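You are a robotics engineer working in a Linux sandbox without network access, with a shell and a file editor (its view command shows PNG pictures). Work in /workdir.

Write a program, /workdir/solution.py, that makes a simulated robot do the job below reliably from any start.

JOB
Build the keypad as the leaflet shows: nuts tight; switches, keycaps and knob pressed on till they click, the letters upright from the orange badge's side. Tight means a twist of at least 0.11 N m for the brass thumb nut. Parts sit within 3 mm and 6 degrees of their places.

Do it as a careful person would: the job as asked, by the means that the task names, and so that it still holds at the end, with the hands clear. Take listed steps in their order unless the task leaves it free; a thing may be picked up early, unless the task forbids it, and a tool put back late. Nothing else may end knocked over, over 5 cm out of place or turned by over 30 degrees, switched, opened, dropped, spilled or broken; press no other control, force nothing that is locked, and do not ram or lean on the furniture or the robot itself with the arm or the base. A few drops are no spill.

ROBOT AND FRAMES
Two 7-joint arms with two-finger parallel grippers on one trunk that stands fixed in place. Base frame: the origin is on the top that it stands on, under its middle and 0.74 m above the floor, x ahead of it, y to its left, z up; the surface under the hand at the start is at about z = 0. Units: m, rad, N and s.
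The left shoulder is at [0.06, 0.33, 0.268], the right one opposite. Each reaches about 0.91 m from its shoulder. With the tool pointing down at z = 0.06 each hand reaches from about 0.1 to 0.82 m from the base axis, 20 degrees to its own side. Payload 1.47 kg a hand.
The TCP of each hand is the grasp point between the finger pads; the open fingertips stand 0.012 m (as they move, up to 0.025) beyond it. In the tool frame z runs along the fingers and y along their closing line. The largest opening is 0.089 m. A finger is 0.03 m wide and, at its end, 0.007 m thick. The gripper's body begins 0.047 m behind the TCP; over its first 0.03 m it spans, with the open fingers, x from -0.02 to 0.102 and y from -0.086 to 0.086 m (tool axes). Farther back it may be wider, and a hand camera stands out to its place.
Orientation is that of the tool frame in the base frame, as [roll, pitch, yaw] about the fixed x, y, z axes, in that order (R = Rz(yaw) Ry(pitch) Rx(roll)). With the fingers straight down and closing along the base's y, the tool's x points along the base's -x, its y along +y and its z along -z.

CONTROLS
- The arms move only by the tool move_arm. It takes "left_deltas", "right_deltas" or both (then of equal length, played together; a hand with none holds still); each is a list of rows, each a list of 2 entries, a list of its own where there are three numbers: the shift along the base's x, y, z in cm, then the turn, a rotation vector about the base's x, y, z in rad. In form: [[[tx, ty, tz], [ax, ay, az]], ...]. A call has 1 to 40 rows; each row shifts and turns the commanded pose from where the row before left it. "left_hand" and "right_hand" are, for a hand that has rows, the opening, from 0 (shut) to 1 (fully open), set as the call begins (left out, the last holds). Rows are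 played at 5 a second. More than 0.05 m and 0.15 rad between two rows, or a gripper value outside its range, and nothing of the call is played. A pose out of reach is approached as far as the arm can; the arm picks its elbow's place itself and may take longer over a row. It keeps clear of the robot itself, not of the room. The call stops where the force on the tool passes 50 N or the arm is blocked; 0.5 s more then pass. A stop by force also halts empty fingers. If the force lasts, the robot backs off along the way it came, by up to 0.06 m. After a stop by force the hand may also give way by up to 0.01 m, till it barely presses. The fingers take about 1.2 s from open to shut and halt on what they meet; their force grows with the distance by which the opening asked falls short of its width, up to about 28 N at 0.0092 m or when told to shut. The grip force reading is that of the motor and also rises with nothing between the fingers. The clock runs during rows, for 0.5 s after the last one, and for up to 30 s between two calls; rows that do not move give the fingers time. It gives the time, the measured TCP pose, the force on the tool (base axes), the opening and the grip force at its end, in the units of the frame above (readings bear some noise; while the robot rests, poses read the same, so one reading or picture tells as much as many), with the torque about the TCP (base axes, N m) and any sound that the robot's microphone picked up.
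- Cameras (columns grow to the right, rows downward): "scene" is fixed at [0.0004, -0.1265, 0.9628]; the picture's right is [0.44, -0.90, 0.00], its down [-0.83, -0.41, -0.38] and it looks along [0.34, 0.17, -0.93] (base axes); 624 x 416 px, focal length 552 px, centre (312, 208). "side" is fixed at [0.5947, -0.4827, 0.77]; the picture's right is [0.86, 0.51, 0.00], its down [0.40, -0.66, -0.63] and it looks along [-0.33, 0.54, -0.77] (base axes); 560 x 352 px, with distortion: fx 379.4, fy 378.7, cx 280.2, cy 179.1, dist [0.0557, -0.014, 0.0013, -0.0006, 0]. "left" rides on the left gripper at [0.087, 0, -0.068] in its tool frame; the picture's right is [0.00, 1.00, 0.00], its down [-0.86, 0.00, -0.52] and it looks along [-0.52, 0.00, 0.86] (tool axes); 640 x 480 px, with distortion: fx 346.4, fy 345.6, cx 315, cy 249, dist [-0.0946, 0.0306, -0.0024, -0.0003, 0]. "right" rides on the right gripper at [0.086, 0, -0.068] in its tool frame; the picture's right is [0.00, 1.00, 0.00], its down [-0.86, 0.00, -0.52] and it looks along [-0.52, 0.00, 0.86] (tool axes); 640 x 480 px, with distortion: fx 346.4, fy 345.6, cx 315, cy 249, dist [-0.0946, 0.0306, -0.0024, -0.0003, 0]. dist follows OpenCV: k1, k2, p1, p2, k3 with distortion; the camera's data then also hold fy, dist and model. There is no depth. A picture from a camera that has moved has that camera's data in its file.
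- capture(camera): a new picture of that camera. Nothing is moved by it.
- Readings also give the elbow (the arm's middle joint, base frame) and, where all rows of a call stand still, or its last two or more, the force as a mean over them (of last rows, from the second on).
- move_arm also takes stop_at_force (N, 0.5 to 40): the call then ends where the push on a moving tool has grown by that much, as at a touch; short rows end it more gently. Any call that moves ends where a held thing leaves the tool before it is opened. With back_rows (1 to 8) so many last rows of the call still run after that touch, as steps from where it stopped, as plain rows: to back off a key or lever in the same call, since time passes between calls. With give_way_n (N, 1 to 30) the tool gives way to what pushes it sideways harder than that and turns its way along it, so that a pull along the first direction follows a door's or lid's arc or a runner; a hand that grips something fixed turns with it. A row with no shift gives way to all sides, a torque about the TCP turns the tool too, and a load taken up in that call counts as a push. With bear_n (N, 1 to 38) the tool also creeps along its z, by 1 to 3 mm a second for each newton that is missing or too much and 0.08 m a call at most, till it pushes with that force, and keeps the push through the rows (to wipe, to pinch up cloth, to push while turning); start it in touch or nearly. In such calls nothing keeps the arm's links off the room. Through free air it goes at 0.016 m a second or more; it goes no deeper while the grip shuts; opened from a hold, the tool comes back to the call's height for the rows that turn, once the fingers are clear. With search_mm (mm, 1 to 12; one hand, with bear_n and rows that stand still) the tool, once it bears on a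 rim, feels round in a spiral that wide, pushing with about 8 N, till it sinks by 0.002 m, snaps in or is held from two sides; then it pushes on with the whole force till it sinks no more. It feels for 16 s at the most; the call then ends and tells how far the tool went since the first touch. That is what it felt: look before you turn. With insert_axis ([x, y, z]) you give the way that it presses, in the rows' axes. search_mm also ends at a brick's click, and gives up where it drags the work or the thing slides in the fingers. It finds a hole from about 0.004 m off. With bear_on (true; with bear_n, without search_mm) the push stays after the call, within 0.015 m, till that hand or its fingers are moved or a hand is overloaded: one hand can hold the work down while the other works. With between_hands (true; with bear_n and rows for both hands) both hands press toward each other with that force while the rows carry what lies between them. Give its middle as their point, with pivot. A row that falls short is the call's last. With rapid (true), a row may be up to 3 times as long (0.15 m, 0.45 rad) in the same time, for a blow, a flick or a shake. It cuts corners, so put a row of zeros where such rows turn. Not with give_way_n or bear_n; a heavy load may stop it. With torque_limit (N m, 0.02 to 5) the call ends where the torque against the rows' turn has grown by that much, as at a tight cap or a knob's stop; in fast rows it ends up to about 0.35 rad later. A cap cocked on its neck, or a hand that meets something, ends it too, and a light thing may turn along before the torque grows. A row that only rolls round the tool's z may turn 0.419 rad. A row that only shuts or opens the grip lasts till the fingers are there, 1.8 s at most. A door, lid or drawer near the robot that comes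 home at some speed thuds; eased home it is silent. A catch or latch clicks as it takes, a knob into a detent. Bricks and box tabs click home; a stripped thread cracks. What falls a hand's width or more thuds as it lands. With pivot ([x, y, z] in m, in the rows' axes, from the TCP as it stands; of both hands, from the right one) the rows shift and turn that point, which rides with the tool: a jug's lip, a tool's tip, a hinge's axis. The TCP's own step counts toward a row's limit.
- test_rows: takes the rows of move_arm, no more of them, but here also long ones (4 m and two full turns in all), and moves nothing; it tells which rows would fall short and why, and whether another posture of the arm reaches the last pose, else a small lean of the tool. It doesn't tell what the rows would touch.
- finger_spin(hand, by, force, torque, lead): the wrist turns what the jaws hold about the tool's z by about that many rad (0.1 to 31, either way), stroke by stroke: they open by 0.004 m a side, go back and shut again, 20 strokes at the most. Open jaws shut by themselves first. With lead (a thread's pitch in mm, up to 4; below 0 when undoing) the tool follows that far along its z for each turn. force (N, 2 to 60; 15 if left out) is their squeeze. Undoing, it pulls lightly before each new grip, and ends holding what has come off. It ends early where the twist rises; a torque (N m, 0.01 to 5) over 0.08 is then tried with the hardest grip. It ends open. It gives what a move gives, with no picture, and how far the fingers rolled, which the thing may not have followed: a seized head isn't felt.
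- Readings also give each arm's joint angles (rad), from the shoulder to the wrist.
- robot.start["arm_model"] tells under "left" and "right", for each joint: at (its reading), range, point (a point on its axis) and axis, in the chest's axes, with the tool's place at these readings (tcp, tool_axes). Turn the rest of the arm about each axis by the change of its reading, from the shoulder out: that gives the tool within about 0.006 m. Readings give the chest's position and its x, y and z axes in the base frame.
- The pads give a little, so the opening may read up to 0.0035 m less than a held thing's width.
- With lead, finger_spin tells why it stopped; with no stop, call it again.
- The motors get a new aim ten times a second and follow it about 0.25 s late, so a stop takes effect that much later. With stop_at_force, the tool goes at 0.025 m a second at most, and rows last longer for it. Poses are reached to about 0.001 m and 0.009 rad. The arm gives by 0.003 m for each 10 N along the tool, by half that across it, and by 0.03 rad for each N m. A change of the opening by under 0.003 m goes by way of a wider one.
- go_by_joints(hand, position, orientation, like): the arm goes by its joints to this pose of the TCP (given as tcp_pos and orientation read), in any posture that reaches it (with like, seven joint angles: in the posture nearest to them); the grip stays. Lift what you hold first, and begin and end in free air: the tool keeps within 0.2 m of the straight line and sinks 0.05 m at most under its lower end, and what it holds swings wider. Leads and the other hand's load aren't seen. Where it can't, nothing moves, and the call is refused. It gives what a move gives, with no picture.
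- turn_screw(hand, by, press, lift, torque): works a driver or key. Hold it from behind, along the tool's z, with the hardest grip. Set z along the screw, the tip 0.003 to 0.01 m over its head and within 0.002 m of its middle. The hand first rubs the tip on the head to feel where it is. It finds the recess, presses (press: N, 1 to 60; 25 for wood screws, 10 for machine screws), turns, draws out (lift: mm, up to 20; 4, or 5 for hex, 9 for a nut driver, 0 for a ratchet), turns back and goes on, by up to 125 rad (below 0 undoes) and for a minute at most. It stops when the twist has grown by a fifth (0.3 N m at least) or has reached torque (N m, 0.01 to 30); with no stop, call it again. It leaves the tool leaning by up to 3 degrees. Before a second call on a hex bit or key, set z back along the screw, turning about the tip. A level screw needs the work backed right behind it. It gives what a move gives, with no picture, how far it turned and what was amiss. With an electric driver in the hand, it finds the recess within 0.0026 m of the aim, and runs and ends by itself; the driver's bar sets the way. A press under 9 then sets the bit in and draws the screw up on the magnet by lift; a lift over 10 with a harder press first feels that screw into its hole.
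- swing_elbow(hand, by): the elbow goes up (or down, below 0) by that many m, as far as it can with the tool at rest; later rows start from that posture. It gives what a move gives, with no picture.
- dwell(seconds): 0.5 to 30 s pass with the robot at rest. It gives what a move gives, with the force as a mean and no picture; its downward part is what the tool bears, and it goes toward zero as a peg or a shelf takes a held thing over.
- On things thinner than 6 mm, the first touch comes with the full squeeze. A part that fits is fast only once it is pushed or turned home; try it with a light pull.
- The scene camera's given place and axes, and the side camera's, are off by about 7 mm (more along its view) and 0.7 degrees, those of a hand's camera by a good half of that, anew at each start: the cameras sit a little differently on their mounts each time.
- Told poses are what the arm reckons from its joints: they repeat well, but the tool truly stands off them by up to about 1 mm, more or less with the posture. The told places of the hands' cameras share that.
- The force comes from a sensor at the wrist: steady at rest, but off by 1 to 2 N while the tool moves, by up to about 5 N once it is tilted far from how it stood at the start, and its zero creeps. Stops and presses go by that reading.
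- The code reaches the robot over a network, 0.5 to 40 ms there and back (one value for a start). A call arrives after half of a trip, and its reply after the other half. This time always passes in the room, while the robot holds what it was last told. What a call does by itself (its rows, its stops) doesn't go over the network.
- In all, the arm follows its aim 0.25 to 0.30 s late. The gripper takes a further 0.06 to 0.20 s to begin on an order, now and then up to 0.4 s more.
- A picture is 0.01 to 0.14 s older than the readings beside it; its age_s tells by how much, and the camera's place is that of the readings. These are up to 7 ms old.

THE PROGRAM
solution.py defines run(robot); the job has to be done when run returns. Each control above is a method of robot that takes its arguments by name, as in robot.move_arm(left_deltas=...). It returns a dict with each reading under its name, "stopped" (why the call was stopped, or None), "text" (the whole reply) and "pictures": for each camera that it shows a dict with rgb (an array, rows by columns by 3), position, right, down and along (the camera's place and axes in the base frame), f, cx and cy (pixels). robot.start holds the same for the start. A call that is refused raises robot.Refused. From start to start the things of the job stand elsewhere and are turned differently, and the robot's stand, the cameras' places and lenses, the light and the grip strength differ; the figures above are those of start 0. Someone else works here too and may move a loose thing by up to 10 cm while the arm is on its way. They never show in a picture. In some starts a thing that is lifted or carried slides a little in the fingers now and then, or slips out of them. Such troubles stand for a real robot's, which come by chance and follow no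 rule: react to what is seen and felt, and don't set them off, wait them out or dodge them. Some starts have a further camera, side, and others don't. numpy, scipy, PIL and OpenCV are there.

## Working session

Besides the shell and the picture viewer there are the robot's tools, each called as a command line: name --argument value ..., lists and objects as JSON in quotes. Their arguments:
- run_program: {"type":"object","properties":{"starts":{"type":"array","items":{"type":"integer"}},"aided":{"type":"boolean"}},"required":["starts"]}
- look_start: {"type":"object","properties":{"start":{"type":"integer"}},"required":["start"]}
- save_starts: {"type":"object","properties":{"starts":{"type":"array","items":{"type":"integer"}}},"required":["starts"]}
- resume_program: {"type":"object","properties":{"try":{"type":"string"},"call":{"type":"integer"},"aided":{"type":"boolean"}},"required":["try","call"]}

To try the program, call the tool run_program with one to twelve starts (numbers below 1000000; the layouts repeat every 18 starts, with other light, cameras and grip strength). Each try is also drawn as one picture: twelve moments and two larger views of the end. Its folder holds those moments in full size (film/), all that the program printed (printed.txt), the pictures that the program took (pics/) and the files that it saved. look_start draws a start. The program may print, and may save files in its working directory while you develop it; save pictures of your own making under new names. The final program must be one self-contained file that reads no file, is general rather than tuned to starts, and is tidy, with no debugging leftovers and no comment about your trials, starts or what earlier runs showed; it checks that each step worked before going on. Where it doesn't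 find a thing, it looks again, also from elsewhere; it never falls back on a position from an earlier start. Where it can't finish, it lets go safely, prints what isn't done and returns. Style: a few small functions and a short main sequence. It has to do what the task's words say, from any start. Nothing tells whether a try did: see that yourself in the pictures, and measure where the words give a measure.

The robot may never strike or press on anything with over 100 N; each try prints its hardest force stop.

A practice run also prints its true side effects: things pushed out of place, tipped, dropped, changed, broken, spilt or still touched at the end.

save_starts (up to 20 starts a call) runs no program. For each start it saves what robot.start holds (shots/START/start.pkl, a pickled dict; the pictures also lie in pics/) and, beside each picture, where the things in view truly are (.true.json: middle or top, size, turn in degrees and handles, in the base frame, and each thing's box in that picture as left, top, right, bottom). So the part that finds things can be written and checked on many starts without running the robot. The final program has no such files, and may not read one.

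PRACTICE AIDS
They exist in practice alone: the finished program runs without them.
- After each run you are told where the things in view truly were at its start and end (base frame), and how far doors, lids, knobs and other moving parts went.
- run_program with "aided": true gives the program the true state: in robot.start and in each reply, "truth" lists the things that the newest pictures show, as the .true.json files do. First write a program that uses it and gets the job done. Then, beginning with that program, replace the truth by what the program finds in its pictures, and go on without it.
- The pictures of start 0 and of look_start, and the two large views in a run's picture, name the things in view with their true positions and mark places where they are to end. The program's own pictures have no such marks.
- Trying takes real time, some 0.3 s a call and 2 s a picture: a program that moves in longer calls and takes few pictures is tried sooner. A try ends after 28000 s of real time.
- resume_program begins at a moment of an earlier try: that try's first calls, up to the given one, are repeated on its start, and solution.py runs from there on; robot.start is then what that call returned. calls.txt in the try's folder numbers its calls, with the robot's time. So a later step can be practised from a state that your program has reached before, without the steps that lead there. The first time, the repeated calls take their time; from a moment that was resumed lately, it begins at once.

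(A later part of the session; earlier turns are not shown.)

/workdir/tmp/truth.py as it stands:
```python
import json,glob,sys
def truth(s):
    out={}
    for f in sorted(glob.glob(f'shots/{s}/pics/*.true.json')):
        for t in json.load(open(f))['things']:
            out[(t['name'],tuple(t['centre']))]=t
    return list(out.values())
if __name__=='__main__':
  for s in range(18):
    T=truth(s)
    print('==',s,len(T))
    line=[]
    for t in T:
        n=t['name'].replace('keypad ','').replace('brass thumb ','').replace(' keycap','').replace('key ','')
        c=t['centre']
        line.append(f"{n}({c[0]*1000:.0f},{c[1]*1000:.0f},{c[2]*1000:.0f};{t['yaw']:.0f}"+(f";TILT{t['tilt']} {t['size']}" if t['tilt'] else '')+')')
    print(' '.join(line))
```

View /workdir/start0/pics/000_scene.png

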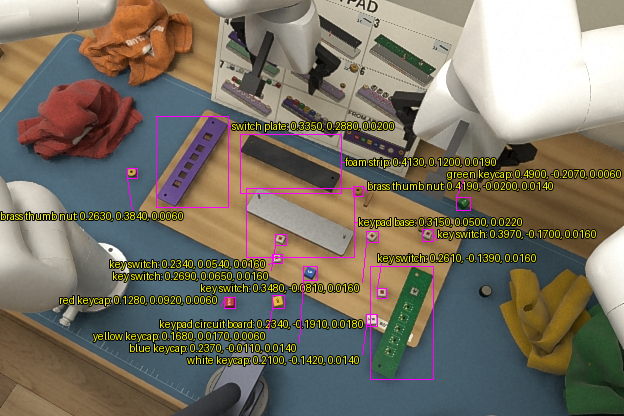

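```bash
cd /workdir; python3 tmp/truth.py | sed 's/\[[^]]*\]//g'; ls runs; free -m; df -h /workdir | tail -1
```

```text
== 0 16
base(315,50,22;-90) foam strip(413,120,19;-90) circuit board(234,-191,18;1) switch plate(335,288,20;0) nut(419,-20,14;-96) nut(263,384,6;135) switch(234,54,16;123) switch(269,65,16;92) switch(261,-139,16;-160) switch(397,-170,16;176) switch(348,-81,16;-16) red(128,92,6;30) green(490,-207,6;161) yellow(168,17,6;-139) blue(237,-11,14;-90) white(210,-142,14;117)
== 1 16
base(271,-22,22;-159) foam strip(413,120,19;-90) circuit board(413,-100,27;-90) switch plate(335,288,20;0) nut(147,194,6;110) nut(235,215,14;73) switch(180,274,7;159;TILT99 ) switch(135,81,8;-162) switch(151,352,8;106) switch(255,-300,8;19) switch(324,-159,16;18) red(193,-157,11;125;TILT27 ) green(259,77,14;-16) yellow(132,-190,6;-134) blue(256,-212,14;-123) white(294,-294,6;95)
== 2 16
base(315,50,22;-90) foam strip(413,120,19;-90) circuit board(347,-110,18;3) switch plate(335,288,20;0) nut(193,-87,8;-83;TILT50 ) nut(166,45,6;-21) switch(205,358,8;-32) switch(451,372,8;69) switch(256,-197,16;-149) switch(166,-243,8;25) switch(169,220,8;-117) red(150,-102,6;-124) green(271,-158,14;122) yellow(185,-9,6;106) blue(122,195,6;47) white(206,58,14;58)
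== 3 16
base(295,-101,22;81) foam strip(413,-30,19;-90) circuit board(413,-250,27;-90) switch plate(335,138,20;0) nut(118,-30,6;66) nut(78,-22,6;117) switch(139,13,8;-91) switch(271,74,16;33) switch(474,195,8;-41) switch(217,-306,16;-161) switch(210,51,16;-117) red(368,-107,14;-165) green(208,-261,14;119) yellow(215,-116,14;142) blue(213,-183,14;-7) white(143,-201,6;-12)
== 4 16
base(315,0,22;-90) foam strip(413,70,19;-90) circuit board(413,-150,27;-90) switch plate(335,238,20;0) nut(220,297,6;-108) nut(127,-110,6;77) switch(319,191,16;-125) switch(184,-157,8;-104) switch(176,126,8;19) switch(129,-192,8;20) switch(148,-233,8;-63) red(260,-317,6;102) green(130,-149,6;-35) yellow(278,-209,14;51) blue(429,-334,6;-99) white(295,-254,14;165)
== 5 16
base(100,-155,18;113;TILT4 ) foam strip(363,-30,19;-90) circuit board(291,-338,18;3) switch plate(285,138,20;0) nut(88,-24,6;95) nut(262,-15,14;-74) switch(142,52,12;137;TILT42 ) switch(281,190,8;69) switch(302,-194,16;-106) switch(102,58,8;39) switch(266,-52,16;-59) red(149,-451,6;23) green(243,-90,14;43) yellow(282,-371,14;-19) blue(221,1,14;159) white(269,-141,14;-149)
== 6 16
base(315,-50,22;-90) foam strip(413,20,19;-90) circuit board(281,-336,17;-40;TILT5 ) switch plate(335,188,20;0) nut(195,242,6;-123) nut(172,-54,6;-144) switch(271,74,16;144) switch(138,30,8;-9) switch(77,93,8;-139) switch(213,-191,16;98) switch(189,-103,8;19) red(291,-216,14;-25) green(366,-119,14;-173) yellow(376,-166,14;-104) blue(123,-34,6;-104) white(232,-112,14;-171)
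== 7 16
base(330,-57,22;-104) foam strip(413,20,19;-90) circuit board(413,-200,27;-90) switch plate(335,188,20;0) nut(137,-76,6;63) nut(154,138,6;-125) switch(167,-3,8;-83) switch(312,83,16;24) switch(179,164,7;-82;TILT127 ) switch(320,306,8;84) switch(127,-30,8;35) red(269,-314,14;-164) green(237,-136,14;16) yellow(202,-232,14;-10) blue(319,-351,6;-102) white(340,-254,14;130)
== 8 16
base(265,0,22;-90) foam strip(363,70,19;-90) circuit board(363,-150,27;-90) switch plate(285,238,20;0) nut(319,-18,14;-88) nut(183,-69,14;7) switch(139,-38,9;49;TILT12 ) switch(51,-161,8;-47) switch(106,1,8;-48) switch(190,-134,16;132) switch(135,164,7;92;TILT99 ) red(202,75,14;16) green(161,-244,14;-163) yellow(74,-200,6;134) blue(305,-141,14;30) white(109,52,6;126)
== 9 16
base(341,135,22;-97) foam strip(413,120,19;-90) circuit board(413,-100,27;-90) switch plate(335,288,20;0) nut(201,94,14;172) nut(234,-61,14;-126) switch(281,355,7;-36;TILT99 ) switch(278,224,16;-133) switch(331,-205,16;107) switch(88,96,8;79) switch(248,-186,16;-88) red(210,-104,14;54) green(157,245,6;-11) yellow(499,-217,6;-80) blue(346,-113,14;170) white(312,-258,6;67)
== 10 16
base(271,-24,21;12;TILT1 ) foam strip(413,-30,19;-90) circuit board(234,-373,18;-145) switch plate(335,138,20;0) nut(176,161,6;-74) nut(67,81,6;-78) switch(360,191,9;63;TILT10 ) switch(213,-218,16;174) switch(409,275,8;40) switch(178,86,7;172;TILT99 ) switch(90,-21,8;-172) red(217,-437,6;111) green(463,-437,6;38) yellow(336,-151,14;-120) blue(365,-277,14;-175) white(140,-10,6;-158)
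== 11 16
base(296,-101,22;88) foam strip(413,20,19;-90) circuit board(380,-248,23;-92;TILT14 ) switch plate(335,188,20;0) nut(363,-81,14;-14) nut(101,-21,6;79) switch(231,-160,16;37) switch(223,0,16;92) switch(179,45,7;-1;TILT99 ) switch(212,-255,16;162) switch(154,-11,8;124) red(340,-344,6;-126) green(166,-132,6;19) yellow(233,-292,14;137) blue(290,-320,14;137) white(125,-142,6;-28)
== 12 16
base(265,0,22;-90) foam strip(363,70,19;-90) circuit board(317,-300,15;-166;TILT7 ) switch plate(285,238,20;0) nut(72,9,6;180) nut(387,-83,14;-103) switch(113,-29,8;142) switch(203,11,16;-61) switch(99,214,8;0) switch(126,-163,7;-81;TILT127 ) switch(311,-193,16;37) red(212,-191,14;-7) green(118,54,6;-70) yellow(292,-136,14;128) blue(70,-257,6;-113) white(119,102,6;-98)
== 13 16
base(143,33,14;-86) foam strip(413,70,19;-90) circuit board(412,-267,20;-89;TILT6 ) switch plate(335,238,20;0) nut(293,102,14;-138) nut(277,334,6;134) switch(222,-26,16;-127) switch(350,-117,16;129) switch(224,26,16;-101) switch(300,191,16;17) switch(138,-106,8;104) red(363,41,14;63) green(363,122,14;128) yellow(483,-239,6;77) blue(250,-309,6;-28) white(341,-46,14;75)
== 14 16
base(265,-132,22;-91) foam strip(363,70,19;-90) circuit board(363,-150,27;-90) switch plate(285,238,20;0) nut(162,260,14;170) nut(54,172,6;11) switch(213,-57,16;-180) switch(256,151,16;100) switch(111,-42,8;-101) switch(117,12,8;-60) switch(173,195,16;18) red(107,-102,6;30) green(303,86,14;-84) yellow(439,-288,6;-139) blue(179,-215,14;-114) white(268,-327,6;36)
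== 15 16
base(315,0,22;-90) foam strip(413,70,19;-90) circuit board(333,-190,23;-1;TILT3 ) switch plate(335,238,20;0) nut(157,-143,6;116) nut(109,154,6;111) switch(366,-84,16;135) switch(248,-128,16;49) switch(284,-124,16;-157) switch(438,-51,16;59) switch(393,-257,16;21) red(124,63,6;-40) green(194,79,12;-149;TILT45 ) yellow(242,29,14;-54) blue(186,-83,6;168) white(321,-285,12;-34;TILT33 )
== 16 16
base(315,-50,22;-90) foam strip(413,20,19;-90) circuit board(413,-200,27;-90) switch plate(335,188,20;0) nut(115,-12,6;108) nut(220,283,6;-96) switch(258,-9,16;19) switch(122,-155,8;-94) switch(352,-297,16;163) switch(368,-43,16;30) switch(178,-326,7;-48;TILT99 ) red(140,-236,6;66) green(201,-183,14;-54) yellow(431,-366,6;72) blue(187,-85,6;44) white(241,-224,14;-141)
== 17 16
base(265,0,22;-90) foam strip(363,70,19;-90) circuit board(344,-134,26;-90;TILT25 ) switch plate(285,238,20;0) nut(156,357,6;138) nut(122,-7,6;6) switch(210,157,16;-94) switch(212,-56,16;-173) switch(169,-260,16;-18) switch(102,-95,8;60) switch(446,-236,8;67) red(356,-356,6;57) green(207,42,14;49) yellow(60,-117,6;-41) blue(144,123,12;-122;TILT30 ) white(391,-311,6;-71;TILT180 )
002_start0
003_start0
003_start16
004_start0
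004_start17
005_start0
006_start0
006_start4
007_start4
008_start4
009_start4
010_start4
011_start4
012_start4
013_start4
014_start4
015_start4
016_start4
017_start12
018_start19
018_start20
018_start21
018_start23
018_start25
018_start26
018_start28
018_start29
018_start30
018_start33
018_start34
018_start35
               total        used        free      shared  buff/cache   available
Mem:            3984         328        3707          13         145        3656
Swap:              0           0           0
/dev/vda        252G  2.4G   79G   3% /
```

```bash
cd /workdir; grep -h mount runs/018_*/out.txt | head -24; python3 - <<'E'
import pickle
s=pickle.load(open('shots/0/start.pkl','rb')); print(s['arm_model']['left']['range'])
E
grep -h -i -B1 -A3 "finger_spin\|spin" runs/01[0-3]*/out.txt | cut -c1-330 | head -40
```

```text
mount [1.9 1.6 4.3] 0.39 529
mount [-3.8 -1.3  0.6] 0.31 503
mount [ 1.9 -1.4 -2.2] 0.31 520
mount [-2.2 -2.7  4.2] 0.21 498
mount [-4.4 -1.3 -5.3] 0.19 551
mount [-0.6 -4.8 -1.4] 0.18 494
mount [-2.1 -0.7 -0.6] 0.31 512
mount [ 3.5  2.2 -2.2] 0.16 554
mount [ 2.2 -0.   4.8] 0.22 506
mount [-1.7  0.8  1.4] 0.18 516
mount [-2.   1.6  4. ] 0.18 508
mount [ 3.   0.4 -5.3] 0.16 535
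mount [-0.7 -1.3 -1.6] 0.33 550
mount [ 3.9 -1.8 -1.1] 0.17 526
mount [ 0.9  1.2 -2.6] 0.44 541
mount [-3.1 -1.  -5.7] 0.33 532
[[-3.05433, 3.05433], [-2.02458, 2.05949], [-3.05433, 3.05433], [-0.05236, 3.15905], [-3.05433, 3.05433], [-1.65806, 3.10669], [-3.05433, 3.05433]]
```

```bash
cd /workdir; cat old/m1.py; cat old/e5.py old/e6.py old/e8.py old/e9.py| head -90; grep -h -i "search\|snap" runs/01[4-6]*/out.txt | cut -c1-420 | head -12
```

```text
class Dv(Dev):
    def calibrate(s,h):
        shots=[]
        for w in (0.0889,0.05,0.022):
            s.grip(h,w); l=s.cap(h,'finger'); shots.append((l['pic'],s.last[h+'_width']))
        p=l['pic']; told=pose(p['position'],Rotation.from_matrix(np.array([p['right'],p['down'],p['along']]).T).as_matrix())
        m,r,n=fit_mount(shots,MOUNT0); print('mount',h,(inv(MOUNT0)@m)[:3,3]*1e3,r,n)
        if not hasattr(s,'mount'): s.mount={}
        s.mount[h]=m
    def look(s,h,tag=''):
        l=s.cap(h,tag); l['mount']=s.mount[h]
        return View(l['pic'],s.now(h),s.mount[h],s.last[h+'_width'])
    def truth(s,name,near=None):
        T=[t for t in (s.last.get('truth') or s.r.start['truth']) if name in t['name']] or [t for t in s.r.start['truth'] if name in t['name']]
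        t=T[0] if near is None else min(T,key=lambda t:np.hypot(t['centre'][0]-near[0],t['centre'][1]-near[1]))
        print('truth',t['name'],t['centre'],t['yaw'],t['tilt'],t['foot_top_z'])
        return pose([*t['centre'][:2],t['foot_top_z'][0]],np.radians(t['yaw'])*Z)
    def precise(s,h,T,tol=0.3e-3,tries=4):
        aim=T.copy()
        for k in range(tries):
            s.line(h,aim)
            e=T[:3,3]-s.now(h)[:3,3]; w=rotvec(T[:3,:3]@s.now(h)[:3,:3].T)
            if np.hypot(*e[:2])<tol and abs(w[2])<0.003: break
            if k<tries-1: s.line(h,pose([0,0,0.004])@aim)
    def snap(s,name,v,items):
        im=v.rgb[:,:,::-1].astype(np.uint8); im=cv2.resize(im,None,fx=2,fy=2,interpolation=cv2.INTER_CUBIC)
        for sh,T in items:
            for u in v.edge_points(sh,T,1.5*MM,[])[1]: cv2.circle(im,tuple(np.round((2*u+0.5)*16).astype(int)),12,(255,0,255),-1,cv2.LINE_AA,4)
        cv2.imwrite(f'v{len(s.log):03d}_{name}.jpg',im)
MOUNT0=pose([0.0866,0,-0.0677],Rotation.from_matrix(MOUNT[:3,:3]).as_matrix())
def ps(T): return f'{T[:3,3]*1e3} {np.degrees(Rotation.from_matrix(T[:3,:3]).as_euler("xyz")).round(2)}'
def grasp_pose(T,flip,width,tipz,dx=0):
    """tool over part T, closing along the part's y; fingertips at tipz in the part's frame"""
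    return T@pose([dx,0,tipz+tip_reach(width)],flip*np.pi*Z)@pose(turn=DOWN)
def upright(T):
    return pose(T[:3,3],np.arctan2(T[1,0],T[0,0])*Z)
FLAT=[3*MM,3*MM,0.7*MM,0.004,0.004,0.05]
def run(robot):
    b=resume(robot,4,'006_start4'); B=at(315,0,8,-90)
    for h,T,stud in (('left',at(220,297,0,0),STUDS[0]),('right',at(127,-110,0,0),STUDS[1])):
        H=pick(b,h,'nut',T,0.0177,0.0035,(0,) if h=='left' else (np.pi/2,))
        H=pose(H[:3,3],DOWN)
        H,B=over(b,h,'nut',H,B,at(*stud,27,90))
        H=pose(H[:3,3],DOWN)
        aim=exact(b,h,B@at(*stud,30,90)@inv(H))
        v=b.look(h,'near'); b.snap('near',v,[(SHAPES['nut'],v.tool@H),(stack(1),B)])
        b.line(h,pose([0,0,-0.010])@aim,step=0.001,stop_at_force=4)
        print('nut z above base',(inv(B)@b.now(h)@H)[:3,3]*1e3)
        v=b.look(h,'down'); b.snap('down',v,[(SHAPES['nut'],v.tool@H),(stack(1),B)])
        for k in range(3):
            call(b,h,'finger_spin',hand=h,by=20,force=15,torque=0.15,lead=0.8)
            print(b.last['text'])
            v=b.look(h,'spun'); b.snap('spun',v,[(SHAPES['nut'],B@at(*stud,21.3)),(stack(1),B)]); print([t for t in b.log[-1]['truth'] if 'nut' in t['name'] or 'base' in t['name']])
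            if 'twist' in b.last['text'] or b.last['stopped']: break
        b.by(h,[0,0,80])
        b.travel(h,hand_pose([0.25,0.4 if h=='left' else -0.35,0.2],0.0))
    b.save()
def run(robot):
    b=resume(robot,4,'006_start4'); B=at(314,0,8,-90.5); h='right'
    b.grip(h,0.0); b.by(h,[0,0,0],tail=2)
    for k in range(8): b.line(h,b.goal[h]@pose(turn=-0.015*Z),tail=3)
    for k in range(22):
        b.line(h,b.goal[h]@pose(turn=0.015*Z),tail=3)
        if abs(b.last[h+'_ft_torque'][2])>0.25: break
    b.grip(h,0.028); l=b.cap(h); print([t for t in l['truth'] if 'nut' in t['name'] or 'base' in t['name']])
    b.by(h,[0,0,80]); b.travel('left',hand_pose([0.2,0.55,0.3],0.0))
    T,stud=at(220,297,0,0),STUDS[0]
    H=pick(b,h,'nut',T,0.0177,0.0035,(np.pi/2,))
    H,B=over(b,h,'nut',pose(H[:3,3],DOWN),B,at(*stud,27,90))
    H=pose(H[:3,3],DOWN)
    aim=exact(b,h,B@at(*stud,30,90)@inv(H),tries=1)
    b.line(h,pose([0,0,-0.010])@aim,step=0.001,stop_at_force=4)
    print('nut z above base',(inv(B)@b.now(h)@H)[:3,3]*1e3)
    for k in range(4):
        call(b,h,'finger_spin',hand=h,by=31,force=10,torque=0.15,lead=0.8)
        v=b.look(h,'spun'); print([t for t in b.log[-1]['truth'] if 'nut' in t['name'] or 'base' in t['name']])
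        if b.last['stopped']: break
    b.by(h,[0,0,80])
    b.save()
def run(robot):
    b=resume(robot,4,'006_start4'); B=at(314.5,1.1,8,-91); h='right'; q=np.pi/2
    b.travel(h,hand_pose([0.3,-0.3,0.1],1.5))
    H=pick2(b,h,'red',at(260,-317,0,102),0.018,0.002,[(0,0),(0,1)],dx=0.0)
    B=put3(b,h,'red',H,B,-58,36)
    b.by(h,[0,0,50]); b.travel(h,hand_pose([0.25,-0.1,0.1],0.5))
    H=pick2(b,h,'switch',at(184,-157,0,-104),0.0147,0.0054,[(q,0),(q,1),(0,0),(0,1)],dx=0.003)
    B=put3(b,h,'switch',H,B,-37,25,(1.2,1.0))
    H=pick2(b,h,'green',at(130,-149,0,-35),0.018,0.002,[(0,0),(0,1)],dx=0.004)
    B=put3(b,h,'green',H,B,-37,36,(1.2,1.0))
    b.save()
import re
def rows_to(A,B):
    return [[((B[:3,3]-A[:3,3])*100).tolist(),rotvec(B[:3,:3]@A[:3,:3].T).tolist()]]
def probe(b,h,base,phi,z,cam,tilt,r0=0.34,r1=0.08):
    d=np.array([np.cos(phi),np.sin(phi),0]); P=lambda r,zz: pose(np.array([*base,zz])+r*d,(phi+cam)*Z)@pose(turn=DOWN)
    tl=pose(turn=tilt*np.cross(Z,d))
    f=lambda r,zz: pose(P(r,zz)[:3,3],tl[:3,:3]@P(r,zz)[:3,:3])
    rs=np.arange(r0,r1,-0.01); rows=rows_to(b.now(h),f(r0,z))+[[(-d).tolist(),[0,0,0]]]*(len(rs)-1)
    t=time.time(); r=b.r.test_rows(**{h+'_deltas':rows})
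    print(f'{h} phi {np.degrees(phi):.0f} z {z} cam {np.degrees(cam):.0f} tilt {np.degrees(tilt):.0f} {time.time()-t:.1f}s:',r['text'].replace('\n',' | ')[:420])
def run(robot):
    b=Dv(robot); rad=np.radians
    b.travel('left',hand_pose([0.06,0.65,0.3],np.pi/2-0.5))
    for cam in (0,90,-90,180):
        b.travel('right',hand_pose([0.06+0.34*np.cos(0.9),-0.33+0.34*np.sin(0.9),0.12],0.9+rad(cam if cam else -20)))
        for tilt in (0,20,40):
            for z in (0.03,0.09):
                probe(b,'right',(0.06,-0.33),0.9,z,rad(cam if cam else -20),rad(tilt))
    for cam in (0,90,180):
        b.travel('right',hand_pose([0.3,0.1,0.12],rad(cam+130)))
        for phi in (-20,-50,-80):
            probe(b,'right',(0.06,0.33),rad(phi),0.03,rad(cam+180),0,0.3)
line r [313.5 -54.4  63.2] e [-0.5  0.8 -6.8] [-2.  2.  2.] q [0.883, -0.009, -0.063, 2.608, 0.031, 0.52, -0.759] F [0.0, 0.2, 0.6] T [0.03, 0.02, 0.01] w 0.0201 28.0 t 466.6 stopped in row 3 (right hand): it sank and bears again, or is held from two sides; the commanded pose is now the measured one ['the right tool went since the first touch: [-0.0004, 0.0004, -0.0066]', 'heard: snap']
line r [315.4  59.   63.3] e [ 0.3 -0.1 -1.3] [ 2. -0. -1.] q [0.974, 0.257, 0.019, 2.238, -0.031, 0.661, -0.536] F [0.3, -0.6, 0.8] T [0.11, 0.07, 0.0] w 0.0182 28.2 t 436.2 stopped in row 3 (right hand): it sank and bears again, or is held from two sides; the commanded pose is now the measured one ['the right tool went since the first touch: [0.0001, -0.0002, -0.001]', 'heard: snap']
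line r [315.2  34.   57.1] e [-0.919  0.087  3.118] [2. 2. 3.] q [0.906, 0.208, 0.052, 2.34, -0.017, 0.592, -0.588] F [-0.7, 0.8, -1.0] T [-0.02, 0.03, 0.0] w 0.0139 28.1 t 458.2 stopped in row 11 (right hand): the force on the tool changed by as much as was asked; the commanded pose now lies on the row's line, as far along as the tool got ['heard: snap']
```

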